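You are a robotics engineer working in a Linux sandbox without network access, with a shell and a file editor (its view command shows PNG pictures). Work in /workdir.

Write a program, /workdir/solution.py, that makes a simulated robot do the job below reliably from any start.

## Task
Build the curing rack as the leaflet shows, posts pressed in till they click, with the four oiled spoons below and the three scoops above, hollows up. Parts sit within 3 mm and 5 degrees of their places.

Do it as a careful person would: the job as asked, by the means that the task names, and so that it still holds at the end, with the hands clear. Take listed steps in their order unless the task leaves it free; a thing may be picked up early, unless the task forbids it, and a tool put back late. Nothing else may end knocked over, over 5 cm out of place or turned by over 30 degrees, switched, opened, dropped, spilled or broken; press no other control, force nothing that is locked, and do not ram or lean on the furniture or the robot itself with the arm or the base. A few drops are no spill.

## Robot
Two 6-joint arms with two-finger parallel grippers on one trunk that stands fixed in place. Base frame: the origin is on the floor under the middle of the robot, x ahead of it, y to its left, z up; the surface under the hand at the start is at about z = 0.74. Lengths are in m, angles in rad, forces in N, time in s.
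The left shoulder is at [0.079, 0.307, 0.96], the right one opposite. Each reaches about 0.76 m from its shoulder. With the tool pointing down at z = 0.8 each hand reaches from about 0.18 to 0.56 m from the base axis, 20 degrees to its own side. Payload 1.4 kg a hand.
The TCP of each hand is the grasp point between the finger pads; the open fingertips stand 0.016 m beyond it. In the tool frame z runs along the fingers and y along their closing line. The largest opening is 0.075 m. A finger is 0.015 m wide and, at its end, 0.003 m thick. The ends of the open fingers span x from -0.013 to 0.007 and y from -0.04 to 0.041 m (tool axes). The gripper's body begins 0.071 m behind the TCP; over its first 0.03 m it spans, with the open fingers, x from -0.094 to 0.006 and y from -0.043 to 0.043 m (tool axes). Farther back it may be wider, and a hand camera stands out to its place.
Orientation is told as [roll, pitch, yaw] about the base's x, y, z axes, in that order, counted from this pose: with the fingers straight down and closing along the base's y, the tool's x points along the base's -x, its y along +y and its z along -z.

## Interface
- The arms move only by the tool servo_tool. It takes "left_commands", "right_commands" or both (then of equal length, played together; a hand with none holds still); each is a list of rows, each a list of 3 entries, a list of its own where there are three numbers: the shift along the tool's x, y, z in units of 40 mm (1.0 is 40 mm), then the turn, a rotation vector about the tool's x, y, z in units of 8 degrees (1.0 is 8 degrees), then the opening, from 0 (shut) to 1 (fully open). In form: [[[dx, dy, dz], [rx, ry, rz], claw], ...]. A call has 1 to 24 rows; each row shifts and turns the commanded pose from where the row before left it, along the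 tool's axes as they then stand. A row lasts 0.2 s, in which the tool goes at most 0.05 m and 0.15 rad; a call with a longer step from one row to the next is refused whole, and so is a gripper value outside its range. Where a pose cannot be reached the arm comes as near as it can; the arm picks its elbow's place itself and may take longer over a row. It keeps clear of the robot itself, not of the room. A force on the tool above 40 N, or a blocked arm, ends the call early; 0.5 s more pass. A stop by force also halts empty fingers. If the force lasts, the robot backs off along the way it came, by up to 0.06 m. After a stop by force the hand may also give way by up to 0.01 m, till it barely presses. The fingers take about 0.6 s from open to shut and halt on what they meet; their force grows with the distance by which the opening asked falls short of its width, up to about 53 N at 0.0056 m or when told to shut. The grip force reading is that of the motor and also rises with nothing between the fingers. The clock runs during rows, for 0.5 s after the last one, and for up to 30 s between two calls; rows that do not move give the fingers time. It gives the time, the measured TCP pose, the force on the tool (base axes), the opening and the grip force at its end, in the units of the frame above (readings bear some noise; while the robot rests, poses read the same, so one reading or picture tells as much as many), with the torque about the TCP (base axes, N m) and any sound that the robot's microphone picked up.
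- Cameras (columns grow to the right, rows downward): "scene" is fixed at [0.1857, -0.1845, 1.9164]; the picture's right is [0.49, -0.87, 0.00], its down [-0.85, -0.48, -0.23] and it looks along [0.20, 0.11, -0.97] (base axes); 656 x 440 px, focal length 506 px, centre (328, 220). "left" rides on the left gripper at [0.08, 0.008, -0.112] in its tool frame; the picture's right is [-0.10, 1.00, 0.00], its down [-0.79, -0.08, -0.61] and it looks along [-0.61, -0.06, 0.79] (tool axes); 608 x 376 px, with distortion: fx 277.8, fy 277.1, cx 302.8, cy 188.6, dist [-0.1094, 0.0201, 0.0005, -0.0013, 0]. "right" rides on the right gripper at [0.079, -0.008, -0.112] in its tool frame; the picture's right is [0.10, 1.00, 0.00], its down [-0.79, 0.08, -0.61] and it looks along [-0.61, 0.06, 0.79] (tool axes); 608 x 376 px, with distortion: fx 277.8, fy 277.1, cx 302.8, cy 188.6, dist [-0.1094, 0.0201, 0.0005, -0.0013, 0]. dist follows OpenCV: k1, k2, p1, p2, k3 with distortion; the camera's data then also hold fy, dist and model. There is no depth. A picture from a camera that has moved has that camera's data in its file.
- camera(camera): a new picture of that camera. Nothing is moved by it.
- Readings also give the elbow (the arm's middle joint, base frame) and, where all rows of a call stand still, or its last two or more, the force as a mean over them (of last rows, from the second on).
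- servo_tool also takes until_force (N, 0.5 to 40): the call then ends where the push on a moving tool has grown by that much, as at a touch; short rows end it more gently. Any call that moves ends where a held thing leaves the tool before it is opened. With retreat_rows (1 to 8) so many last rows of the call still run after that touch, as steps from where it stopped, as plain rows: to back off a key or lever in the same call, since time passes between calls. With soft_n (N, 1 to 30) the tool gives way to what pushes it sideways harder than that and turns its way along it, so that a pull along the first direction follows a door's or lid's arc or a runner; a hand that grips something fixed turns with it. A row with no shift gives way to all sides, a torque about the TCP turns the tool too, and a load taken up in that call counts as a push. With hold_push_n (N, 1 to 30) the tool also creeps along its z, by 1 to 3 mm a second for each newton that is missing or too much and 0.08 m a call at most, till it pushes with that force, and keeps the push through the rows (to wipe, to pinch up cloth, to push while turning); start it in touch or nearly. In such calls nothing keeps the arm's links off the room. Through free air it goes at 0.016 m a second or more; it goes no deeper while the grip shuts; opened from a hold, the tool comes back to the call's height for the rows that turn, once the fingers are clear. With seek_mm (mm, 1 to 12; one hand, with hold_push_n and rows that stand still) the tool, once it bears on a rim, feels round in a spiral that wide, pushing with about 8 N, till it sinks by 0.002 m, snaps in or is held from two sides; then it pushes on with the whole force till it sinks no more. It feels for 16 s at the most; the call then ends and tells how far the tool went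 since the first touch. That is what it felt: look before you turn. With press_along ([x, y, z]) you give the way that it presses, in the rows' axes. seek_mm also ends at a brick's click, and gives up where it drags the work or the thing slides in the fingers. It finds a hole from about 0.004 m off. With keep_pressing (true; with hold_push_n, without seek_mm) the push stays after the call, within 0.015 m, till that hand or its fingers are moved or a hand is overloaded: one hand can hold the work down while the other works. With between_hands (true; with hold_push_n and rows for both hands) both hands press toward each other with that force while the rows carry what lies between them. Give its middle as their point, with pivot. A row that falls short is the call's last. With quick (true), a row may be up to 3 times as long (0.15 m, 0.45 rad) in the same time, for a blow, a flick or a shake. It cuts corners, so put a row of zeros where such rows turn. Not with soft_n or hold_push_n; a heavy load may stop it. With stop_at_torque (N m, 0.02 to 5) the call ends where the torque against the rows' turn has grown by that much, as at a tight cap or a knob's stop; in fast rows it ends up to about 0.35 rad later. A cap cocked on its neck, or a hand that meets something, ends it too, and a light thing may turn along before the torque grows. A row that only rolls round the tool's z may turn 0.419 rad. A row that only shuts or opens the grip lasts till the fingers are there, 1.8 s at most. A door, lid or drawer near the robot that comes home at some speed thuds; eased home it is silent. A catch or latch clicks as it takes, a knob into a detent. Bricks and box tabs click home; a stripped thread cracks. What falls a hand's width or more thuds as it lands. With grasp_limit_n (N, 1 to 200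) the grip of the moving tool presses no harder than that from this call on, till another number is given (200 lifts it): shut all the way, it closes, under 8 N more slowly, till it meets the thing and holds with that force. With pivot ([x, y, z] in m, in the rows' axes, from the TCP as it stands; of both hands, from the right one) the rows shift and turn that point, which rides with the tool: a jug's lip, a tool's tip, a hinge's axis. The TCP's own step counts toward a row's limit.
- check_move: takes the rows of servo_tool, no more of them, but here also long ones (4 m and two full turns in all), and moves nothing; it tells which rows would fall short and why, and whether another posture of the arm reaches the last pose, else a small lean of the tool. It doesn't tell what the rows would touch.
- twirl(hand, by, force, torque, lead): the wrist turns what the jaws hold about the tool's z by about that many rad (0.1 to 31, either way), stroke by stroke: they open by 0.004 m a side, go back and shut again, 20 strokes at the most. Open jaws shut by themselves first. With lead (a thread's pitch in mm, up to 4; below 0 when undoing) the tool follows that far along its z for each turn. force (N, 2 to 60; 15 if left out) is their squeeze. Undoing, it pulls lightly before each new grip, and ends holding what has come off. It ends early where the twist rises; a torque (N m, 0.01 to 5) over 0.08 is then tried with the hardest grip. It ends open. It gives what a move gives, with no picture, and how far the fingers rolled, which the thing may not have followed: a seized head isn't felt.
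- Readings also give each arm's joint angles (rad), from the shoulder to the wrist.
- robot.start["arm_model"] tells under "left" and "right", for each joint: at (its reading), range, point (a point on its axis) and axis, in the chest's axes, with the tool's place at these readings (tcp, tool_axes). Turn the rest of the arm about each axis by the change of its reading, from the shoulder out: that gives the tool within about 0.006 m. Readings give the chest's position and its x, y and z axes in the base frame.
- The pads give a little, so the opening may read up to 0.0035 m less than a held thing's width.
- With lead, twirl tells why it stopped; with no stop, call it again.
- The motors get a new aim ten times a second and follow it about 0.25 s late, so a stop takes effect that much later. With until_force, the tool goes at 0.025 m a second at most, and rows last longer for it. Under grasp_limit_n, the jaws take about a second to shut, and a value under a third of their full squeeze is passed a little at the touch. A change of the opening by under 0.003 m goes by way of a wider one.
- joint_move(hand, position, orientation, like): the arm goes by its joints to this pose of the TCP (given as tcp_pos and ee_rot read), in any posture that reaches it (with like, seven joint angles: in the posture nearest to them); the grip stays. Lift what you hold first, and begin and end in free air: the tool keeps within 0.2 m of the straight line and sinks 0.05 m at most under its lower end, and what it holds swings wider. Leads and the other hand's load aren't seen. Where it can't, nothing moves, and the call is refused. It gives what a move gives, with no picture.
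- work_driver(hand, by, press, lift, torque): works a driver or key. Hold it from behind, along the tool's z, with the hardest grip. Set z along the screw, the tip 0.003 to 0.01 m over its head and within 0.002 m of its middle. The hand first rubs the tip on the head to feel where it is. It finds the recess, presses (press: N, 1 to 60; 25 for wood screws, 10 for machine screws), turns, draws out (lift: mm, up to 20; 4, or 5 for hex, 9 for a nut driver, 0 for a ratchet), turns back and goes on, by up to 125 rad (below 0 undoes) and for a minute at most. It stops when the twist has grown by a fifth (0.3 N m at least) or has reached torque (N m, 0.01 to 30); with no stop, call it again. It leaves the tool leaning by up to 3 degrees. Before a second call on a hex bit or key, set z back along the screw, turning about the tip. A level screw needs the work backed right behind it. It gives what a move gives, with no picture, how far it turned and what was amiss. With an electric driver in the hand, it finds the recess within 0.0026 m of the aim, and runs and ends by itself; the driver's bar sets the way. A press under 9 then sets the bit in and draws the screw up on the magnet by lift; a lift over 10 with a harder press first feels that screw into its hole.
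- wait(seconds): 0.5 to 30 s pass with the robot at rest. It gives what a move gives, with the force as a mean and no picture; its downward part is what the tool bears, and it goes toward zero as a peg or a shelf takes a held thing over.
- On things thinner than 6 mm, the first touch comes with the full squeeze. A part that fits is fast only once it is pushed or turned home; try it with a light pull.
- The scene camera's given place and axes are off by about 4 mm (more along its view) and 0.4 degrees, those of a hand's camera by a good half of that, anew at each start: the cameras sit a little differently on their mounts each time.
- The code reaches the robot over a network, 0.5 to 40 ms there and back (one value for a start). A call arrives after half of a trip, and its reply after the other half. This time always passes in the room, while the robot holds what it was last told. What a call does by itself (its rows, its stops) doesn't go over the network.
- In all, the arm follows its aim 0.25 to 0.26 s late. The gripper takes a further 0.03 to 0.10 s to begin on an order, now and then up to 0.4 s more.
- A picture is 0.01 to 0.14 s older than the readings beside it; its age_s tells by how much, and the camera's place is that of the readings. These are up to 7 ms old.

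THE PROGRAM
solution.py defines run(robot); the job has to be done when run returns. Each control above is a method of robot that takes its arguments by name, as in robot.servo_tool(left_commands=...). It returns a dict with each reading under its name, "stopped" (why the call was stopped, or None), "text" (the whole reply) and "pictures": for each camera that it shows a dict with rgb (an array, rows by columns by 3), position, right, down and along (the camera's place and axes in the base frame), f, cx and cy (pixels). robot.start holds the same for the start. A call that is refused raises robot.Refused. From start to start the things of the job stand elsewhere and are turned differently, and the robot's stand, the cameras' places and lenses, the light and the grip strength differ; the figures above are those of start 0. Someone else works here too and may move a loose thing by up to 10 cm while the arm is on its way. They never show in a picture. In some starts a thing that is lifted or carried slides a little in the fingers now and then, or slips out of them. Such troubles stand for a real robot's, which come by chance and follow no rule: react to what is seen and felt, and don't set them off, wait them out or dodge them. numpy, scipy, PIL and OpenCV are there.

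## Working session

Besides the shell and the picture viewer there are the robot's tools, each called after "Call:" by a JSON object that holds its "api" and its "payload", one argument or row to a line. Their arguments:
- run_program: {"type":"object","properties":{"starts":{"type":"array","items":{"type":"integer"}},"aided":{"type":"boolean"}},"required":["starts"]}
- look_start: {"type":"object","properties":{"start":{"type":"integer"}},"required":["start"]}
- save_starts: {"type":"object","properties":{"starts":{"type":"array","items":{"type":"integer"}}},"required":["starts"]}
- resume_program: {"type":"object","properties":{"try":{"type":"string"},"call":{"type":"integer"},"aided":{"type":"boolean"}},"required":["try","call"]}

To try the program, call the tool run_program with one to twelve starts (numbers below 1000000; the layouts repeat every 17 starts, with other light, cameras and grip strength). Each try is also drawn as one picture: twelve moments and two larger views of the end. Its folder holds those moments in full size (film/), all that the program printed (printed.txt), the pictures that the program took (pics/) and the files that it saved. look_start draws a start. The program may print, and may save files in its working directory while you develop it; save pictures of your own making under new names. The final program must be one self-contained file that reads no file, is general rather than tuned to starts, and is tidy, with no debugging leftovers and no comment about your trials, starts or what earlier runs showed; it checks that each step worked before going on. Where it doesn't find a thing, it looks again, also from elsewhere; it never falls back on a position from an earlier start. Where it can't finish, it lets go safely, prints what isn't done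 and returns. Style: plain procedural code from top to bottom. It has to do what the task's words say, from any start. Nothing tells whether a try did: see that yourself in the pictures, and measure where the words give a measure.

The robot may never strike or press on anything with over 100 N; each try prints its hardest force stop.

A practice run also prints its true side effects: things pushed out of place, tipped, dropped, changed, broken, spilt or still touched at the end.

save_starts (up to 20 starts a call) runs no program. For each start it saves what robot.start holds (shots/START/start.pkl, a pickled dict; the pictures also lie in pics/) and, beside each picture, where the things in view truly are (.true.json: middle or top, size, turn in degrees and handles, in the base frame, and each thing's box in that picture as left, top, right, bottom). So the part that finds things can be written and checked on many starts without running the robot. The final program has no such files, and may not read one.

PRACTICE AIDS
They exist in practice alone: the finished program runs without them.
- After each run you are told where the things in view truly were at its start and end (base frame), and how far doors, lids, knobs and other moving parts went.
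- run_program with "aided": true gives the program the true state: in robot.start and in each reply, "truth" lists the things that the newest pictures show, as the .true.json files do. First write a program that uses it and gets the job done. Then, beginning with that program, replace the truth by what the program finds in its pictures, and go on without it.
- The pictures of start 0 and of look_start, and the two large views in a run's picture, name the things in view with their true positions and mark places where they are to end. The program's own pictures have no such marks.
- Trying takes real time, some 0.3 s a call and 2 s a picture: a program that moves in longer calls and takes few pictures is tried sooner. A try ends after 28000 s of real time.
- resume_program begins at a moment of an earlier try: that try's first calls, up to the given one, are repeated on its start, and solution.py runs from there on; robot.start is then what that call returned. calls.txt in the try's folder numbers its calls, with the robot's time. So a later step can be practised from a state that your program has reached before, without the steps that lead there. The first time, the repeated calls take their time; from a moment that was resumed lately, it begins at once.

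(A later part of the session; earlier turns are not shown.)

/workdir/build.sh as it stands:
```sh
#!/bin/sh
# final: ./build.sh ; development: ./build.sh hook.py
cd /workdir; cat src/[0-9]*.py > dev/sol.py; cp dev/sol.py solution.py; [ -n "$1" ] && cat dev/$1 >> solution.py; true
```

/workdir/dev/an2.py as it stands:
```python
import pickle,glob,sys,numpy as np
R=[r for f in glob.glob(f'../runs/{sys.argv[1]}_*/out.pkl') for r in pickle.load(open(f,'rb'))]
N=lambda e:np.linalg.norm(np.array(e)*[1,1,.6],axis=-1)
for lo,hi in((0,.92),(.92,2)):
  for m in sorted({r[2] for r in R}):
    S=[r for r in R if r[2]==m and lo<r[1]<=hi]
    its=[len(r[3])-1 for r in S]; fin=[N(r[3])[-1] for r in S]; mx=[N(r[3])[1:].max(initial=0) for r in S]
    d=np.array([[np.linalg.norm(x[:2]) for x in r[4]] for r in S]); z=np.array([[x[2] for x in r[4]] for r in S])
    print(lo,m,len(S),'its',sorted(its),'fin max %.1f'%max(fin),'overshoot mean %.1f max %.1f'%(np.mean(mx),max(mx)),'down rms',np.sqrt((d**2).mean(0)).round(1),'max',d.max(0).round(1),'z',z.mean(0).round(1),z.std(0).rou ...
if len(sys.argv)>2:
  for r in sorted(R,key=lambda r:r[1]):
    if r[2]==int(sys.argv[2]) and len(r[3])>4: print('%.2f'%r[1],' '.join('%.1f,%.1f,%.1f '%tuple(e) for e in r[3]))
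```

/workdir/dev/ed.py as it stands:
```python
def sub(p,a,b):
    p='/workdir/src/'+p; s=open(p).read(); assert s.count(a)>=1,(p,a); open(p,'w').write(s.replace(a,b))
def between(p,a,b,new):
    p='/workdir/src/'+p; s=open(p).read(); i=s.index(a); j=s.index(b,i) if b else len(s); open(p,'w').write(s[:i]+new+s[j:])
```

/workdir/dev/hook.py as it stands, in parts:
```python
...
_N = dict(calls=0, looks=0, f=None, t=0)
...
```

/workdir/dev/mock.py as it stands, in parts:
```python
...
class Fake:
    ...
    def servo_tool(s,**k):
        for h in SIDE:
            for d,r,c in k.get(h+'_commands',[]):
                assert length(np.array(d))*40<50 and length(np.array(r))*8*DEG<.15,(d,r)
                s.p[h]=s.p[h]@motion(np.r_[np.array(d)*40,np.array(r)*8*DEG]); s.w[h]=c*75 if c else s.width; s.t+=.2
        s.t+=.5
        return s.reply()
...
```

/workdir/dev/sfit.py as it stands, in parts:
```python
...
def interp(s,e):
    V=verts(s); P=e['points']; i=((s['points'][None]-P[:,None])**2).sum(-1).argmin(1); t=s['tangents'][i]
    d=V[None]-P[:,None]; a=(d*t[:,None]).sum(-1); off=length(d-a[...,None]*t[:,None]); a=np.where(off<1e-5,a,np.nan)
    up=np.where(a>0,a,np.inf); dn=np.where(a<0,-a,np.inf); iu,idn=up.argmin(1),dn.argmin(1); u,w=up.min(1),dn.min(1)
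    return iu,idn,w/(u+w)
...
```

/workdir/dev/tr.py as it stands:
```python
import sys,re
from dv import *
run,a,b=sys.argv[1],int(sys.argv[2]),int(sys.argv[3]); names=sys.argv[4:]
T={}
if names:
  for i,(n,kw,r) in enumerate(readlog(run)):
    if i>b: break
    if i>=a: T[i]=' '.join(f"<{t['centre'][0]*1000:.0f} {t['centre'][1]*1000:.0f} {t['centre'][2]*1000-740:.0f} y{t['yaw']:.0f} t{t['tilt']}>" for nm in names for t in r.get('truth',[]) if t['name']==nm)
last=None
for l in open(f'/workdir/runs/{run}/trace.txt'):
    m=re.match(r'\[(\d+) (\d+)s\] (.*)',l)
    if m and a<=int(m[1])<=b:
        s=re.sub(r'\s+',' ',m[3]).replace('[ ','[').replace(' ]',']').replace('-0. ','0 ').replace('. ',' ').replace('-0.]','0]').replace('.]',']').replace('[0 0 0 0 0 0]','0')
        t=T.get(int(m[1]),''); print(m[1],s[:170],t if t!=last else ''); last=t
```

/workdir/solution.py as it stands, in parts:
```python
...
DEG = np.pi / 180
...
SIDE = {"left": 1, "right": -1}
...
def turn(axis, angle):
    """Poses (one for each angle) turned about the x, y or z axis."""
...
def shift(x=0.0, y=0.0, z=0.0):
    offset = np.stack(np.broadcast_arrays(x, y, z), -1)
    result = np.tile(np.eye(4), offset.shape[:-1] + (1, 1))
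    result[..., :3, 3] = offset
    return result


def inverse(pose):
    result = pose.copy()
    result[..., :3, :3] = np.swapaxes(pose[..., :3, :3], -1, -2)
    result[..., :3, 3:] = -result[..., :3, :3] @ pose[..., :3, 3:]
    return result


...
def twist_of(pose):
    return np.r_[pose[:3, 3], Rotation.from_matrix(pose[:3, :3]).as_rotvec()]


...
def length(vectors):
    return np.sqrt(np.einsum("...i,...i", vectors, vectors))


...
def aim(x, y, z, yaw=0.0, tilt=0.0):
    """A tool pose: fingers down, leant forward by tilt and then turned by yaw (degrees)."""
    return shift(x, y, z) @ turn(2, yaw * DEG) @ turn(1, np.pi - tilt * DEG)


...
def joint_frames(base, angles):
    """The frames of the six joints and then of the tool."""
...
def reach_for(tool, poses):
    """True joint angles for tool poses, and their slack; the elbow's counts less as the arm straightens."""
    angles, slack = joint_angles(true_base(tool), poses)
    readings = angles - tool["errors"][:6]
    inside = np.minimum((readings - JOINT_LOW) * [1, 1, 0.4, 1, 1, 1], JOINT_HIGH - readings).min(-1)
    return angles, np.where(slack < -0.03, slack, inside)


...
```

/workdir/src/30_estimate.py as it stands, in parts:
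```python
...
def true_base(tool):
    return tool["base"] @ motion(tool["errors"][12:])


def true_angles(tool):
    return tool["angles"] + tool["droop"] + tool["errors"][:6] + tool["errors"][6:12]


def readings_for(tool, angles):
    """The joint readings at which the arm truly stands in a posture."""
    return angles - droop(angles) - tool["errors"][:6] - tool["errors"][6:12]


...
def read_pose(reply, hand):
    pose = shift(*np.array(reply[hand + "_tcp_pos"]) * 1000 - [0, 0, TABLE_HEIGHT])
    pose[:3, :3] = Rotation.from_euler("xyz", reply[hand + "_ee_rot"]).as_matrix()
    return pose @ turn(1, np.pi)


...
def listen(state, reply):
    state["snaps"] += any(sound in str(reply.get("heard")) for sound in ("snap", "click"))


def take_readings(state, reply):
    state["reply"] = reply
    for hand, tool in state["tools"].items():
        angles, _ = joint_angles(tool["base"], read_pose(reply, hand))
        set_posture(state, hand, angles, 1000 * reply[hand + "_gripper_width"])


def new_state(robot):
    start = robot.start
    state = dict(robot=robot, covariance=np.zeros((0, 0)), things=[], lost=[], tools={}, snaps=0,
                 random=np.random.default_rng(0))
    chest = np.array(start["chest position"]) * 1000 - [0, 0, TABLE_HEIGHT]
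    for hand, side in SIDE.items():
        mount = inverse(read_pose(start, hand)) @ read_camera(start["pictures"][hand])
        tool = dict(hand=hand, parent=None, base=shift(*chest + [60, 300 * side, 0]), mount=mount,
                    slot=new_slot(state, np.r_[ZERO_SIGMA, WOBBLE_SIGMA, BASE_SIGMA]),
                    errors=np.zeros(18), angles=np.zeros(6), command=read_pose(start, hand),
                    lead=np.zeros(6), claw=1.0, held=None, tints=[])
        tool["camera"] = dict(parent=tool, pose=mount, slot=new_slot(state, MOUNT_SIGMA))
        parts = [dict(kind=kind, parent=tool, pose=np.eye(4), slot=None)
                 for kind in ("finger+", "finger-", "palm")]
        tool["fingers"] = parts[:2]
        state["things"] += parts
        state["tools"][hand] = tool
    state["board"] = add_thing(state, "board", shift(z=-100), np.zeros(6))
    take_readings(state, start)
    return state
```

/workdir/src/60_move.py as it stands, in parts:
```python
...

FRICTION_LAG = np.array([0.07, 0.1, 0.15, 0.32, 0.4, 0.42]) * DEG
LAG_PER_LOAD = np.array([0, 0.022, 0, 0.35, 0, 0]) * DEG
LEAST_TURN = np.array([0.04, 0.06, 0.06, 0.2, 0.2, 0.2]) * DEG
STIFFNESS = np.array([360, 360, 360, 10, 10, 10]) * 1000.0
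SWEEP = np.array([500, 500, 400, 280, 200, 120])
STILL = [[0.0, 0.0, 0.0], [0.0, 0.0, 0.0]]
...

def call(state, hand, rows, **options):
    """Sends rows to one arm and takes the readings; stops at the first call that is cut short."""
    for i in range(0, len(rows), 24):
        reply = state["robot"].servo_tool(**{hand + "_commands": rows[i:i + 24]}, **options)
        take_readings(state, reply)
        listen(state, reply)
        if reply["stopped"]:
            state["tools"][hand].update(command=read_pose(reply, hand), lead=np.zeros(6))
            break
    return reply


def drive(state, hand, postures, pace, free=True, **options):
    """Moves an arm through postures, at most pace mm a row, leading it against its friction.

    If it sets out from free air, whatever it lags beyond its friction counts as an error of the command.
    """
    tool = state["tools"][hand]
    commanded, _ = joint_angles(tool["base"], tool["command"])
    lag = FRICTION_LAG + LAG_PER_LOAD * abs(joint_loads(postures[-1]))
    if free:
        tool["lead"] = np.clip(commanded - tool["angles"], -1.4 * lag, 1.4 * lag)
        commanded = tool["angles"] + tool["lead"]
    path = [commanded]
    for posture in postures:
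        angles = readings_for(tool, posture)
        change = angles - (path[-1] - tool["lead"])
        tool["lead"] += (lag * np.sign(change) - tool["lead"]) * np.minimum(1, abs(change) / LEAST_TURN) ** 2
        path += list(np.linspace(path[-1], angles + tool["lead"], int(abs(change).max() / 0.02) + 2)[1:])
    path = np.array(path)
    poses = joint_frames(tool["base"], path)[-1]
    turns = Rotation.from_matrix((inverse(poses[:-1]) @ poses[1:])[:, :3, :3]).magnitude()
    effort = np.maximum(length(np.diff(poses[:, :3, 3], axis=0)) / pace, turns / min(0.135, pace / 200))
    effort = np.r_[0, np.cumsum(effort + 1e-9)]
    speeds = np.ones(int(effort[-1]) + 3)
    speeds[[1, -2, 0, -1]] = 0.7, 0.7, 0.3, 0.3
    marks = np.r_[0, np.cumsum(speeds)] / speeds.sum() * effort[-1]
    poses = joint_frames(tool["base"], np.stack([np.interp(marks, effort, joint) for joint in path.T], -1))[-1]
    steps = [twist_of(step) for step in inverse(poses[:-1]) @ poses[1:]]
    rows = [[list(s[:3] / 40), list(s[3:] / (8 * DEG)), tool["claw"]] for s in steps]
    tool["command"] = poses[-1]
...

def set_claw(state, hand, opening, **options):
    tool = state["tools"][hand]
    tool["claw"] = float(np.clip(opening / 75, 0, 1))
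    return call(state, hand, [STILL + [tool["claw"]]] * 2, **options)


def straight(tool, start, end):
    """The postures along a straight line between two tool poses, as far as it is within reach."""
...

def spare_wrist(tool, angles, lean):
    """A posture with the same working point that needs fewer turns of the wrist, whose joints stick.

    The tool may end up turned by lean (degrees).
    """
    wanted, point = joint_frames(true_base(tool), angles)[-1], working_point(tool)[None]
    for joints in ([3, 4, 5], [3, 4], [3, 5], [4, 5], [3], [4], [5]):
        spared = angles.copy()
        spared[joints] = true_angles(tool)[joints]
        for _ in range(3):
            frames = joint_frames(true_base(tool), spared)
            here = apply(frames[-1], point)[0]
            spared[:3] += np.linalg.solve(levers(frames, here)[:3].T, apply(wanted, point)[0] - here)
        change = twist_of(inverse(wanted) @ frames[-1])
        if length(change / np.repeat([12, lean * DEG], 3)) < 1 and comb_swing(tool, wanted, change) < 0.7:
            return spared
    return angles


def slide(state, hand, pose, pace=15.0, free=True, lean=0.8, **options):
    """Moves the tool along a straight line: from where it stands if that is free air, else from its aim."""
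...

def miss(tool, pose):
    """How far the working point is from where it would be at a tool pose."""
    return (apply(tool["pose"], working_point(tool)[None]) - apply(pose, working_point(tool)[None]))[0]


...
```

```bash
cd /workdir/dev; cp -r ../src ../dev/src_v1; cat > p1.py <<'E'
from ed import *
F='60_move.py'
between(F,'FRICTION_LAG =','STIFFNESS','')
between(F,'def call(','def set_claw','''def call(state, hand, rows, **options):
    """Sends rows to one arm and takes the readings. Tells whether they ran to their end."""
    tool = state["tools"][hand]
    for i in range(0, len(rows), 24):
        reply = state["robot"].servo_tool(**{hand + "_commands": rows[i:i + 24]}, **options)
        take_readings(state, reply)
        listen(state, reply)
        barred = "out of reach" in reply["text"]
        if reply["stopped"] or barred:
            tool.update(command=read_pose(reply, hand), aim=tool["angles"])
            tool["barred"] += [tool["pose"][:3, 3]] * barred
            return False
    return True


def drive(state, hand, postures, pace, free=True, **options):
    """Moves an arm through postures, at most pace mm a row. Tells whether nothing stopped it.

    In free air the move is reckoned from where the arm stands, which makes up for its lag;
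    in touch with something, from where it was last sent.
    """
    tool = state["tools"][hand]
    path = [tool["angles"] if free else tool["aim"]]
    for posture in postures:
        angles = readings_for(tool, posture)
        path += list(np.linspace(path[-1], angles, int(abs(angles - path[-1]).max() / 0.02) + 2)[1:])
    path = np.array(path)
    poses = joint_frames(tool["base"], path)[-1]
    turns = Rotation.from_matrix((inverse(poses[:-1]) @ poses[1:])[:, :3, :3]).magnitude()
    effort = np.maximum(length(np.diff(poses[:, :3, 3], axis=0)) / pace, turns / min(0.135, pace / 200))
    effort = np.r_[0, np.cumsum(effort + 1e-9)]
    speeds = np.ones(int(effort[-1]) + 3)
    speeds[[1, -2, 0, -1]] = 0.7, 0.7, 0.3, 0.3
    marks = np.r_[0, np.cumsum(speeds)] / speeds.sum() * effort[-1]
    poses = joint_frames(tool["base"], np.stack([np.interp(marks, effort, joint) for joint in path.T], -1))[-1]
    poses[:, :3, :3] = poses[:, :3, :3] @ (poses[0, :3, :3].T @ tool["command"][:3, :3])
    steps = [twist_of(step) for step in inverse(poses[:-1]) @ poses[1:]]
    rows = [[list(s[:3] / 40), list(s[3:] / (8 * DEG)), tool["claw"]] for s in steps]
    tool.update(command=poses[-1], aim=path[-1])
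    return call(state, hand, rows + [STILL + [tool["claw"]]], **options)


''')
between(F,'def spare_wrist','def miss','''def slide(state, hand, pose, pace=15.0, free=True, **options):
    """Moves the tool along a straight line. Tells whether nothing stopped it."""
    tool = state["tools"][hand]
    start = joint_frames(true_base(tool), true_angles(tool) + (not free) * (tool["aim"] - tool["angles"]))[-1]
    postures = straight(tool, start, pose)
    return drive(state, hand, postures[min(1, len(postures) - 1):], pace, free, **options)


def nudge(state, hand, offset, pace=5.0, **options):
    """Shifts the tool from where it stands without turning it."""
    return slide(state, hand, shift(*offset) @ state["tools"][hand]["pose"], pace, **options)


''')
sub('30_estimate.py','''                    lead=np.zeros(6), claw=1.0, held=None, tints=[])''','''                    claw=1.0, held=None, tints=[], barred=[])''')
E
cat ed.py; python3 p1.py
cat > exp2.py <<'E'

def run(robot):
    _N['f'] = open('trace.txt', 'w')
    state = new_state(robot); rng = np.random.default_rng(int(robot.start["left_tcp_pos"][0] * 1e4))
    hand = ("left", "right")[rng.integers(2)]; tool = state["tools"][hand]; s = SIDE[hand]; out = []
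    for e in (0.7, 0.85, 1.0, 1.3) * 2:
        xs = np.arange(300, 620, 1.0); yaw = rng.uniform(-90, 90); tilt = rng.uniform(0, 25)
        P = aim(xs, s * 200, 150, yaw, tilt); q = reach_for(tool, P)[0]
        P = P[np.argmin(abs(q[:, 2] - e))]
        if P[0, 3] > 530: P = shift(530 - P[0, 3]) @ P; P = shift(0, -s * np.arange(0, 260, 1.0)) @ P; P = P[np.argmin(abs(reach_for(tool, P)[0][:, 2] - e))]
        drive(state, hand, [reach_for(tool, shift(-40, 0, 40) @ P)[0]], 30)
        for mode in rng.permutation(4):
            slide(state, hand, shift(rng.normal(-12, 4), rng.normal(0, 10), 25) @ P); slide(state, hand, shift(z=10) @ P)
            T = shift(*rng.normal(0, 1, 2), 0) @ P; errs = []
            slide(state, hand, T, 5); gain = np.full(3, .5); last = np.zeros(3)
            A = turn(2, tool["angles"][0])[:3, :3]
            for k in range(11):
                errs.append(miss(tool, T)); off = errs[-1] @ A
                if length(off * [1, 1, .5]) < 0.7 or k == 10: break
                if mode == 2:
                    gain = np.where(off * last > 0.6 * last ** 2, np.minimum(gain * 1.5, 1.3), np.where(off * last < 0, 0.4, gain)); last = off
                g = [0.5, 0.75, gain, np.array([0.4, 0.9, 0.7])][mode]
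                nudge(state, hand, -A @ (g * off))
            down = []
            for z in (-4, -12):
                nudge(state, hand, [0, 0, z - miss(tool, T)[2]], 3); down.append(miss(tool, shift(z=z) @ T))
            out.append((e, reach_for(tool, P)[0][2], mode, errs, down))
            _pk.dump(out, open("out.pkl", "wb"))
E
cd ..; ./build.sh hook.py; cat dev/exp2.py >> solution.py; grep -n "lead\|\"aim\"\|stopped" src/*.py | cut -c1-140
```

```text
def sub(p,a,b):
    p='/workdir/src/'+p; s=open(p).read(); assert s.count(a)>=1,(p,a); open(p,'w').write(s.replace(a,b))
def between(p,a,b,new):
    p='/workdir/src/'+p; s=open(p).read(); i=s.index(a); j=s.index(b,i) if b else len(s); open(p,'w').write(s[:i]+new+s[j:])
src/60_move.py:18:        if reply["stopped"] or barred:
src/60_move.py:26:    """Moves an arm through postures, at most pace mm a row. Tells whether nothing stopped it.
src/60_move.py:32:    path = [tool["angles"] if free else tool["aim"]]
src/60_move.py:78:    """Moves the tool along a straight line. Tells whether nothing stopped it."""
src/60_move.py:80:    start = joint_frames(true_base(tool), true_angles(tool) + (not free) * (tool["aim"] - tool["angles"]))[-1]
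src/60_move.py:169:    if not reply["stopped"]:
src/60_move.py:171:    tool["aim"] = tool["pose"]
src/60_move.py:172:    return not reply["stopped"] and length(tool["pose"][:3, 3] - pose[:3, 3]) < 12
src/80_handle.py:58:    if not reply["stopped"] and still_there() and length(miss(tool, grasp(0))) < 6:
src/80_handle.py:147:            if state["snaps"] > snaps or reply["stopped"]:
src/80_handle.py:154:    tool["aim"] = tool["pose"]
```

Call:
{"api": "run_program", "payload": {
  "starts": [1,2,5],
  "aided": true
}}

```text
start 1: the program crashed; ended at 5 s after 2 calls; force stops 0; side effects: none; picture: runs/013_start1/film.png
truly, at the start (base frame, m): drip board middle [0.446, 0.019, 0.749], turned 89.0 degrees; spacer middle [0.248, 0.139, 0.753], turned 26.0 degrees; spacer middle [0.301, 0.068, 0.753], turned -133.0 degrees; spacer middle [0.279, -0.064, 0.753], turned -4.0 degrees; spacer middle [0.306, 0.008, 0.753], turned 15.0 degrees; spoon handle comb middle [0.452, -0.328, 0.751], turned -8.0 degrees; spoon bowl comb middle [0.351, -0.183, 0.751], turned -4.0 degrees; oiled spoon middle [0.317, 0.484, 0.755], turned -162.0 degrees; oiled spoon middle [0.304, 0.372, 0.76], turned 2.0 degrees; oiled spoon middle [0.311, 0.302, 0.76], turned -3.0 degrees; oiled spoon middle [0.307, 0.233, 0.76], turned -3.0 degrees; scoop handle comb middle [0.356, -0.247, 0.751], turned 4.0 degrees; scoop bowl comb middle [0.39, -0.511, 0.751], turned -10.0 degrees; oiled scoop middle [0.559, 0.486, 0.75], turned -78.0 degrees; oiled scoop middle [0.593, 0.342, 0.75], turned -89.0 degrees; oiled scoop middle [0.487, 0.225, 0.764], turned -1.0 degrees
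truly, at the end (base frame, m): drip board middle [0.446, 0.019, 0.749], turned 89.0 degrees; spacer middle [0.248, 0.139, 0.753], turned 26.0 degrees; spacer middle [0.301, 0.068, 0.753], turned -133.0 degrees; spacer middle [0.279, -0.064, 0.753], turned -4.0 degrees; spacer middle [0.306, 0.008, 0.753], turned 15.0 degrees; spoon handle comb middle [0.452, -0.328, 0.751], turned -8.0 degrees; spoon bowl comb middle [0.351, -0.183, 0.751], turned -4.0 degrees; oiled spoon middle [0.317, 0.484, 0.755], turned -162.0 degrees; oiled spoon middle [0.304, 0.372, 0.76], turned 2.0 degrees; oiled spoon middle [0.311, 0.302, 0.76], turned -3.0 degrees; oiled spoon middle [0.307, 0.233, 0.76], turned -3.0 degrees; scoop handle comb middle [0.356, -0.247, 0.751], turned 4.0 degrees; scoop bowl comb middle [0.39, -0.511, 0.751], turned -10.0 degrees; oiled scoop middle [0.559, 0.486, 0.75], turned -78.0 degrees; oiled scoop middle [0.593, 0.342, 0.75], turned -89.0 degrees; oiled scoop middle [0.487, 0.225, 0.764], turned -1.0 degrees
Traceback (most recent call last):
  File "solution.py", line 2226, in run
    slide(state, hand, shift(rng.normal(-12, 4), rng.normal(0, 10), 25) @ P); slide(state, hand, shift(z=10) @ P)
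    ~~~~~^^^^^^^^^^^^^^^^^^^^^^^^^^^^^^^^^^^^^^^^^^^^^^^^^^^^^^^^^^^^^^^^^^^
  File "solution.py", line 2142, in <lambda>
    f = globals()[name]; globals()[name] = lambda *a, **k: g(f, *a, **k)
                                                           ~^^^^^^^^^^^^
  File "solution.py", line 2165, in _
    _say('    slide', pose[:3, 3], 'err', T['pose'][:3, 3] - pose[:3, 3], _tw(inverse(pose) @ T['pose'])[3:], 'F', np.array(r[hand + '_wrist_force'])); return r
                                                                                                                            ~^^^^^^^^^^^^^^^^^^^^^^^
TypeError: 'bool' object is not subscriptable

start 2: the program crashed; ended at 4 s after 2 calls; force stops 0; side effects: none; picture: runs/013_start2/film.png
truly, at the start (base frame, m): drip board middle [0.43, 0.1, 0.749], turned -90.0 degrees; spacer middle [0.308, 0.209, 0.753], turned -131.0 degrees; spacer middle [0.316, 0.022, 0.753], turned -100.0 degrees; spacer middle [0.54, 0.06, 0.753], turned 12.0 degrees; spacer middle [0.223, -0.006, 0.753], turned 54.0 degrees; spoon handle comb middle [0.377, -0.252, 0.751], turned -170.0 degrees; spoon bowl comb middle [0.38, -0.095, 0.751], turned 0.0 degrees; oiled spoon middle [0.289, 0.586, 0.746], turned -170.0 degrees; oiled spoon middle [0.322, 0.472, 0.76], turned 10.0 degrees; oiled spoon middle [0.29, 0.392, 0.76], turned 4.0 degrees; oiled spoon middle [0.241, 0.118, 0.746], turned 83.0 degrees; scoop handle comb middle [0.389, -0.168, 0.751], turned -9.0 degrees; scoop bowl comb middle [0.42, -0.406, 0.751], turned 179.0 degrees; oiled scoop middle [0.582, 0.633, 0.75], turned -69.0 degrees; oiled scoop middle [0.612, 0.419, 0.75], turned 166.0 degrees; oiled scoop middle [0.509,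 0.361, 0.764], turned -7.0 degrees
truly, at the end (base frame, m): drip board middle [0.43, 0.1, 0.749], turned -90.0 degrees; spacer middle [0.308, 0.209, 0.753], turned -131.0 degrees; spacer middle [0.316, 0.022, 0.753], turned -100.0 degrees; spacer middle [0.54, 0.06, 0.753], turned 12.0 degrees; spacer middle [0.223, -0.006, 0.753], turned 54.0 degrees; spoon handle comb middle [0.377, -0.252, 0.751], turned -170.0 degrees; spoon bowl comb middle [0.38, -0.095, 0.751], turned 0.0 degrees; oiled spoon middle [0.289, 0.586, 0.746], turned -170.0 degrees; oiled spoon middle [0.322, 0.472, 0.76], turned 10.0 degrees; oiled spoon middle [0.29, 0.392, 0.76], turned 4.0 degrees; oiled spoon middle [0.241, 0.118, 0.746], turned 83.0 degrees; scoop handle comb middle [0.389, -0.168, 0.751], turned -9.0 degrees; scoop bowl comb middle [0.42, -0.406, 0.751], turned 179.0 degrees; oiled scoop middle [0.582, 0.633, 0.75], turned -69.0 degrees; oiled scoop middle [0.612, 0.419, 0.75], turned 166.0 degrees; oiled scoop middle [0.509, 0.361, 0.764], turned -7.0 degrees
Traceback (most recent call last):
  File "solution.py", line 2226, in run
    slide(state, hand, shift(rng.normal(-12, 4), rng.normal(0, 10), 25) @ P); slide(state, hand, shift(z=10) @ P)
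    ~~~~~^^^^^^^^^^^^^^^^^^^^^^^^^^^^^^^^^^^^^^^^^^^^^^^^^^^^^^^^^^^^^^^^^^^
  File "solution.py", line 2142, in <lambda>
    f = globals()[name]; globals()[name] = lambda *a, **k: g(f, *a, **k)
                                                           ~^^^^^^^^^^^^
  File "solution.py", line 2165, in _
    _say('    slide', pose[:3, 3], 'err', T['pose'][:3, 3] - pose[:3, 3], _tw(inverse(pose) @ T['pose'])[3:], 'F', np.array(r[hand + '_wrist_force'])); return r
                                                                                                                            ~^^^^^^^^^^^^^^^^^^^^^^^
TypeError: 'bool' object is not subscriptable

start 5: the program crashed; ended at 4 s after 2 calls; force stops 0; side effects: none; picture: runs/013_start5/film.png
truly, at the start (base frame, m): drip board middle [0.451, 0.133, 0.749], turned -88.0 degrees; spacer middle [0.323, 0.167, 0.753], turned 51.0 degrees; spacer middle [0.652, 0.196, 0.753], turned 127.0 degrees; spacer middle [0.574, 0.07, 0.753], turned 169.0 degrees; spacer middle [0.258, -0.033, 0.753], turned 174.0 degrees; spoon handle comb middle [0.434, -0.116, 0.751], turned -8.0 degrees; spoon bowl comb middle [0.43, -0.045, 0.751], turned 0.0 degrees; oiled spoon middle [0.317, 0.631, 0.746], turned 34.0 degrees; oiled spoon middle [0.347, 0.511, 0.76], turned 5.0 degrees; oiled spoon middle [0.379, 0.444, 0.76], turned 8.0 degrees; oiled spoon middle [0.353, 0.376, 0.759], turned 0.0 degrees; scoop handle comb middle [0.625, -0.091, 0.751], turned 87.0 degrees; scoop bowl comb middle [0.607, -0.356, 0.751], turned -169.0 degrees; oiled scoop middle [0.532, 0.598, 0.757], turned -103.0 degrees; oiled scoop middle [0.642, 0.481, 0.758], turned -166.0 degrees; oiled scoop middle [0.629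, 0.381, 0.764], turned 154.0 degrees
truly, at the end (base frame, m): drip board middle [0.451, 0.133, 0.749], turned -88.0 degrees; spacer middle [0.323, 0.167, 0.753], turned 51.0 degrees; spacer middle [0.652, 0.196, 0.753], turned 127.0 degrees; spacer middle [0.574, 0.07, 0.753], turned 169.0 degrees; spacer middle [0.258, -0.033, 0.753], turned 174.0 degrees; spoon handle comb middle [0.434, -0.116, 0.751], turned -8.0 degrees; spoon bowl comb middle [0.43, -0.045, 0.751], turned 0.0 degrees; oiled spoon middle [0.317, 0.631, 0.746], turned 34.0 degrees; oiled spoon middle [0.347, 0.511, 0.76], turned 5.0 degrees; oiled spoon middle [0.379, 0.444, 0.76], turned 8.0 degrees; oiled spoon middle [0.353, 0.376, 0.759], turned 0.0 degrees; scoop handle comb middle [0.625, -0.091, 0.751], turned 87.0 degrees; scoop bowl comb middle [0.607, -0.356, 0.751], turned -169.0 degrees; oiled scoop middle [0.532, 0.598, 0.757], turned -103.0 degrees; oiled scoop middle [0.642, 0.481, 0.758], turned -166.0 degrees; oiled scoop middle [0.629, 0.381, 0.764], turned 154.0 degrees
Traceback (most recent call last):
  File "solution.py", line 2226, in run
    slide(state, hand, shift(rng.normal(-12, 4), rng.normal(0, 10), 25) @ P); slide(state, hand, shift(z=10) @ P)
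    ~~~~~^^^^^^^^^^^^^^^^^^^^^^^^^^^^^^^^^^^^^^^^^^^^^^^^^^^^^^^^^^^^^^^^^^^
  File "solution.py", line 2142, in <lambda>
    f = globals()[name]; globals()[name] = lambda *a, **k: g(f, *a, **k)
                                                           ~^^^^^^^^^^^^
  File "solution.py", line 2165, in _
    _say('    slide', pose[:3, 3], 'err', T['pose'][:3, 3] - pose[:3, 3], _tw(inverse(pose) @ T['pose'])[3:], 'F', np.array(r[hand + '_wrist_force'])); return r
                                                                                                                            ~^^^^^^^^^^^^^^^^^^^^^^^
TypeError: 'bool' object is not subscriptable
```

```bash
cd /workdir/dev; python3 an2.py 013
```

```text
(no output)
```

```bash
cd /workdir/dev; sed -i "s/'F', np.array(r\[hand + '_wrist_force'\])); return r/'F', np.array(state['reply'][hand + '_wrist_force'])); return r/" hook.py; grep -c "state\['reply'\]\[hand" hook.py; cd ..; ./build.sh hook.py; cat dev/exp2.py >> solution.py
```

```text
2
```

Call:
{"api": "run_program", "payload": {
  "starts": [1,2],
  "aided": true
}}

```text
start 1: the program ran to its end; ended at 431 s after 269 calls; force stops 0; side effects: none; picture: runs/014_start1/film.png
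truly, at the start (base frame, m): drip board middle [0.446, 0.019, 0.749], turned 89.0 degrees; spacer middle [0.248, 0.139, 0.753], turned 26.0 degrees; spacer middle [0.301, 0.068, 0.753], turned -133.0 degrees; spacer middle [0.279, -0.064, 0.753], turned -4.0 degrees; spacer middle [0.306, 0.008, 0.753], turned 15.0 degrees; spoon handle comb middle [0.452, -0.328, 0.751], turned -8.0 degrees; spoon bowl comb middle [0.351, -0.183, 0.751], turned -4.0 degrees; oiled spoon middle [0.317, 0.484, 0.755], turned -162.0 degrees; oiled spoon middle [0.304, 0.372, 0.76], turned 2.0 degrees; oiled spoon middle [0.311, 0.302, 0.76], turned -3.0 degrees; oiled spoon middle [0.307, 0.233, 0.76], turned -3.0 degrees; scoop handle comb middle [0.356, -0.247, 0.751], turned 4.0 degrees; scoop bowl comb middle [0.39, -0.511, 0.751], turned -10.0 degrees; oiled scoop middle [0.559, 0.486, 0.75], turned -78.0 degrees; oiled scoop middle [0.593, 0.342, 0.75], turned -89.0 degrees; oiled scoop middle [0.487, 0.225, 0.764], turned -1.0 degrees
truly, at the end (base frame, m): drip board middle [0.446, 0.019, 0.749], turned 89.0 degrees; spacer middle [0.248, 0.139, 0.753], turned 26.0 degrees; spacer middle [0.301, 0.068, 0.753], turned -133.0 degrees; spacer middle [0.279, -0.064, 0.753], turned -4.0 degrees; spacer middle [0.306, 0.008, 0.753], turned 15.0 degrees; spoon handle comb middle [0.452, -0.328, 0.751], turned -8.0 degrees; spoon bowl comb middle [0.351, -0.183, 0.751], turned -4.0 degrees; oiled spoon middle [0.317, 0.484, 0.755], turned -162.0 degrees; oiled spoon middle [0.304, 0.372, 0.76], turned 2.0 degrees; oiled spoon middle [0.311, 0.302, 0.76], turned -3.0 degrees; oiled spoon middle [0.307, 0.233, 0.76], turned -3.0 degrees; scoop handle comb middle [0.356, -0.247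, 0.751], turned 4.0 degrees; scoop bowl comb middle [0.39, -0.511, 0.751], turned -10.0 degrees; oiled scoop middle [0.559, 0.486, 0.75], turned -78.0 degrees; oiled scoop middle [0.593, 0.342, 0.75], turned -89.0 degrees; oiled scoop middle [0.487, 0.225, 0.764], turned -1.0 degrees

start 2: the program ran to its end; ended at 528 s after 342 calls; force stops 0; side effects: none; picture: runs/014_start2/film.png
truly, at the start (base frame, m): drip board middle [0.43, 0.1, 0.749], turned -90.0 degrees; spacer middle [0.308, 0.209, 0.753], turned -131.0 degrees; spacer middle [0.316, 0.022, 0.753], turned -100.0 degrees; spacer middle [0.54, 0.06, 0.753], turned 12.0 degrees; spacer middle [0.223, -0.006, 0.753], turned 54.0 degrees; spoon handle comb middle [0.377, -0.252, 0.751], turned -170.0 degrees; spoon bowl comb middle [0.38, -0.095, 0.751], turned 0.0 degrees; oiled spoon middle [0.289, 0.586, 0.746], turned -170.0 degrees; oiled spoon middle [0.322, 0.472, 0.76], turned 10.0 degrees; oiled spoon middle [0.29, 0.392, 0.76], turned 4.0 degrees; oiled spoon middle [0.241, 0.118, 0.746], turned 83.0 degrees; scoop handle comb middle [0.389, -0.168, 0.751], turned -9.0 degrees; scoop bowl comb middle [0.42, -0.406, 0.751], turned 179.0 degrees; oiled scoop middle [0.582, 0.633, 0.75], turned -69.0 degrees; oiled scoop middle [0.612, 0.419, 0.75], turned 166.0 degrees; oiled scoop middle [0.509, 0.361, 0.764], turned -7.0 degrees
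truly, at the end (base frame, m): drip board middle [0.43, 0.1, 0.749], turned -90.0 degrees; spacer middle [0.308, 0.209, 0.753], turned -131.0 degrees; spacer middle [0.316, 0.022, 0.753], turned -100.0 degrees; spacer middle [0.54, 0.06, 0.753], turned 12.0 degrees; spacer middle [0.223, -0.006, 0.753], turned 54.0 degrees; spoon handle comb middle [0.377, -0.252, 0.751], turned -170.0 degrees; spoon bowl comb middle [0.38, -0.095, 0.751], turned 0.0 degrees; oiled spoon middle [0.289, 0.586, 0.746], turned -170.0 degrees; oiled spoon middle [0.322, 0.472, 0.76], turned 10.0 degrees; oiled spoon middle [0.29, 0.392, 0.76], turned 4.0 degrees; oiled spoon middle [0.241, 0.118, 0.746], turned 83.0 degrees; scoop handle comb middle [0.389, -0.168, 0.751], turned -9.0 degrees; scoop bowl comb middle [0.42, -0.406, 0.751], turned 179.0 degrees; oiled scoop middle [0.582, 0.633, 0.75], turned -69.0 degrees; oiled scoop middle [0.612, 0.419, 0.75], turned 166.0 degrees; oiled scoop middle [0.509, 0.361, 0.764], turned -7.0 degrees
```

```bash
cd /workdir/dev; python3 an2.py 014
```

```text
0 0 8 its [0, 0, 1, 6, 8, 8, 10, 10] fin max 3.3 overshoot mean 2.2 max 4.8 down rms [2.1 2.2] max [2.7 2.8] z [-0.9  0.5] [1.5 1. ]
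0 1 8 its [1, 5, 5, 6, 9, 10, 10, 10] fin max 4.0 overshoot mean 2.9 max 4.7 down rms [1.7 1.8] max [3.2 3.7] z [0.3 0.2] [1.3 1.1]
0 2 8 its [1, 1, 1, 1, 7, 8, 9, 10] fin max 0.7 overshoot mean 2.1 max 4.7 down rms [1.7 2.1] max [3.5 3.1] z [ 0.5 -0.8] [1.6 1.8]
0 3 8 its [0, 1, 2, 4, 8, 10, 10, 10] fin max 3.8 overshoot mean 2.2 max 4.4 down rms [2.1 2.3] max [3.5 4.5] z [-1.2  0.4] [1.6 1.4]
0.92 0 8 its [0, 0, 0, 0, 1, 2, 4, 5] fin max 0.6 overshoot mean 0.6 max 2.4 down rms [0.8 0.7] max [1.3 1.3] z [0.  0.4] [0.5 1.2]
0.92 1 8 its [0, 1, 1, 2, 2, 2, 7, 10] fin max 0.9 overshoot mean 1.2 max 3.5 down rms [1.1 1.3] max [2.3 2.8] z [0.6 0.6] [0.5 1. ]
0.92 2 8 its [0, 0, 0, 1, 1, 2, 5, 7] fin max 0.7 overshoot mean 1.3 max 4.2 down rms [0.8 1.3] max [1.2 2.5] z [0.8 0.2] [1.  1.2]
0.92 3 8 its [1, 2, 2, 4, 4, 4, 10, 10] fin max 1.4 overshoot mean 1.6 max 2.6 down rms [1.2 1.1] max [1.7 1.6] z [1.2 0.3] [1.1 1.1]
```

```bash
cd /workdir/dev; python3 tr.py 010_start57 432 466 "spoon handle comb" "drip board" | cut -c1-190 | sed -e 's/tool \[[^]]*\]//' -e 's/spoon handle comb/c/'
```

```text
432  slide [443.1 21.8 126.6] err [1.4 -0.2 2] [0 -0.8 0.2] F [2.3 -1.9 1] <447 25 122 y92 t0> <485 27 9 y-88 t0>
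433  slide [443.1 21.8 126.6] err [-2 2.3 -3.4] [0.8 -0.2 0.1] F [-3 1.5 0] <443 27 117 y92 t1> <485 27 9 y-88 t0>
434  slide [443.1 21.8 126.6] err [0 0.4 1.1] [0.1 -0.6 0.2] F [-2.3 1.9 -4] <446 26 120 y92 t0> <485 27 9 y-88 t0>
435  look left  c [0.1 0 -0.1 0.1 -0.1 0] board 0 
435  line_up True 
436  slide [443.1 21.8 108.7] err [1 1.7 1.4] [1.4 1 -0.1] F [-9.6 6.1 1.6] <447 27 105 y92 t5> <485 27 9 y-88 t0>
437  look left  c [0.7 -0.1 0 -0.4 1.2 0.1] board 0 
437  feel 80.6 of 87 [-1.1 0.9 75.6 -1.5 2.3 -0.1] 
437  engage True 
438  STOPPED stopped in row 8 (left hand): the force on the tool changed by as much as was asked; the commanded pose now lies on the row's line, as far along as the tool got <450 16 85 y91 t
438  slide [443.1 22.9 35.6] err [4.3 -9.6 53.3] [-0.4 -0.8 0.6] F [-9.6 5.4 -0.4] 
439  look left  c 0 board 0 
439  feel 56.3 of 87 [11.4 3.5 54.4 0.5 -0.9 -0.7] 
440  slide [447.4 13.3 91.9] err [-2.3 1.4 -0.3] [0.6 0.4 0] F [-7 3.7 -5.6] <447 17 87 y91 t14> <484 29 9 y-89 t0>
441  slide [447.4 13.3 136.8] err [-4.2 5 -5.9] [1.4 1.6 -0.3] F [-2 1.2 -8.5] <445 22 125 y91 t15> <482 33 30 y-91 t11>
441  put False c board [0 -39 18] off [95.4 1.3]  
443  travel left [443.1 22.9 136.6] True err [-0.2 -0.4 -1.9] <444 25 130 y92 t14> <484 34 33 y-91 t12>
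444  look left  c 0 board [3 3.9 0 0 0 -1.2] 
445  slide [447.1 20.9 126.7] err [1 -1.5 -0.9] [0 -0.1 -0.6] F [-11.3 5.4 -5] <450 22 121 y91 t14> <487 33 28 y-90 t11>
446  slide [447.1 20.9 126.7] err [3.2 -1.1 0.4] [-0.1 -0.2 0.4] F [5.7 -5.9 -6.2] <452 22 121 y90 t14> <488 33 27 y-90 t11>
447  slide [447.1 20.9 126.7] err [0 0.7 -0.8] [0.3 0.2 0.2] F [10.8 -8.4 -5.2] <449 24 119 y90 t14> <486 36 26 y-91 t11>
448  look left  c 0 board [-0.5 0.1 0 0 0 -0.4] 
448  line_up True 
449  slide [447.2 21.7 108.7] err [0.1 0.3 1.2] [1.2 1 -0.3] F [-12.3 6.1 -5] <450 25 105 y90 t15> <486 38 16 y-91 t6>
450  look left  c 0 board [-11.4 -5.6 0.2 0 -0.1 -1.2] 
450  feel 74.7 of 87 [12.4 5.2 72.9 -1.5 0.8 1.1] 
450  engage True 
451  STOPPED stopped in row 8 (left hand): the force on the tool changed by as much as was asked; the commanded pose now lies on the row's line, as far along as the tool got <448 27 80 y89 t
451  slide [441.6 33.9 35.8] err [4.7 -9.5 47.5] [-0.4 -1.3 0] F [-10.3 5.5 -4.7] 
452  look left  c 0 board [-0.8 0.5 0 0 0 0] 
452  feel 50.8 of 87 [12.6 3.2 47.7 0.4 -1.5 -0.2] 
453  slide [446.3 24.4 86.3] err [-1.5 0.6 0.4] [0.4 0.2 0] F [1 -0.8 -4.6] <447 28 82 y89 t16> <484 39 10 y-91 t1>
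454  slide [446.3 24.4 138] err [-5.1 4.2 -4.8] [1.6 1.3 -0.4] F [0.7 -0.8 -10.1] <443 33 127 y89 t17> <482 41 35 y-94 t15>
454  put False c board [0 -39 18] off [97.7 1.2]  
455  HEARD pop, thud <338 -8 40 y105 t12> <475 24 9 y-93 t0>
456  travel left [329.5 -8.1 31.4] True err [1.7 -1.8 -0.4] <336 -6 27 y106 t7> <475 24 9 y-93 t0>
457  look left  c [-2.6 -0.1 2 -0.2 6.4 0.1] board [0.5 -8.5 0 0 0 -2.6] 
458  slide [329.7 -8.9 19.4] err [0.6 2.4 -1.2] [-0.5 0.6 -0.1] F [3.1 -5 1.2] <333 -4 13 y105 t1> <475 24 9 y-93 t0>
459  look left  c [-0.2 0.1 0.2 0.1 -0.4 0] board [0.2 0.5 -0.1 0.1 0 0.1] 
459  line_up True 
460  slide [329.8 -9.2 15.2] err [-1.8 2.1 1.5] [0 1 0.2] F [-5 5.6 14.3] 
461  look left  c [-0.2 0 0.1 0 -0.1 0] board [0.3 0.3 0 0.1 0 0] 
461  feel 5.5 of 0 [-3.6 0.7 3.3 0.3 1 0.3] 
462  claw 31.5 -> 31.5 <334 -4 11 y105 t0> <475 24 9 y-93 t0>
463  slide [332 -6.5 19.7] err [1.3 0.2 -0.8] [-0.2 -0.1 0] F [3.7 -3 -2.4] 
464  slide [332 -6.5 57.8] err [-0.3 1.3 -2.7] [0 0.4 0.1] F [0.7 -0.1 -4.3] 
465  look left  c [0.8 0.1 1 -0.4 -0.1 0.1] board 0 
465  put True c table [330 -10 0] off [3.1 0.4]  
465 PLAN c [0 -39 18] left at [330 -6.5 19.2] tilt 10 pinch [0 0 9] w 22.0 cost 0.2 direct  
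```

```bash
cd /workdir/dev; python3 tr.py 010_start57 372 384 "spoon handle comb" "drip board" | cut -c1-190 | sed -e 's/tool \[[^]]*\]//' -e 's/spoon handle comb/c/' | tail -8; python3 - <<'E'
import cv2,numpy as np
L=lambda n:cv2.imread(f'../runs/010_start57/lk/{n}.jpg')
import os; ns=[n for n in (378,379,380,381,382,435,437,439) if os.path.exists(f'../runs/010_start57/lk/{n}.jpg')]; print(ns); ns=ns[-4:]
cv2.imwrite('../v/a.png',cv2.resize(np.vstack([np.hstack([L(ns[0]),L(ns[1])]),np.hstack([L(ns[2]),L(ns[3])])]),None,fx=.75,fy=.75,interpolation=cv2.INTER_AREA))
E
```

```text
379  slide [443.6 -0.1 127.8] err [-0.2 -1.7 -4] [-0.5 -0.2 0.3] F [-9.3 -7.6 -2] <445 25 117 y92 t1> <486 27 9 y-88 t0>
380  slide [443.6 -0.1 127.8] err [1 0.8 0.8] [0 -0.5 0.2] F [6.3 4.4 -0.2] <447 26 121 y92 t0> <486 27 9 y-88 t0>
380  line_up True 
381  slide [443.6 -0.1 109.8] err [1.3 0.5 -0.3] [-1.3 0.1 0.4] F [6.5 5.7 7] <447 27 104 y92 t5> <486 27 9 y-88 t0>
382  look right  c [-1.3 0 1.3 0 5.2 0.1] board 0 
382  feel 86.2 of 87 [-3.1 0.2 75.3 -1.3 5.2 0] 
383  slide [443.6 0.2 136.5] err [-1.5 -1.8 -4.5] [-0.3 0.4 -0.1] F [2.8 0.9 0.2] <445 23 124 y92 t1> <485 27 9 y-88 t0>
384  look right  c [-0.3 0 0.4 0 0.8 0] board 0 
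[382, 435, 437, 439]
```

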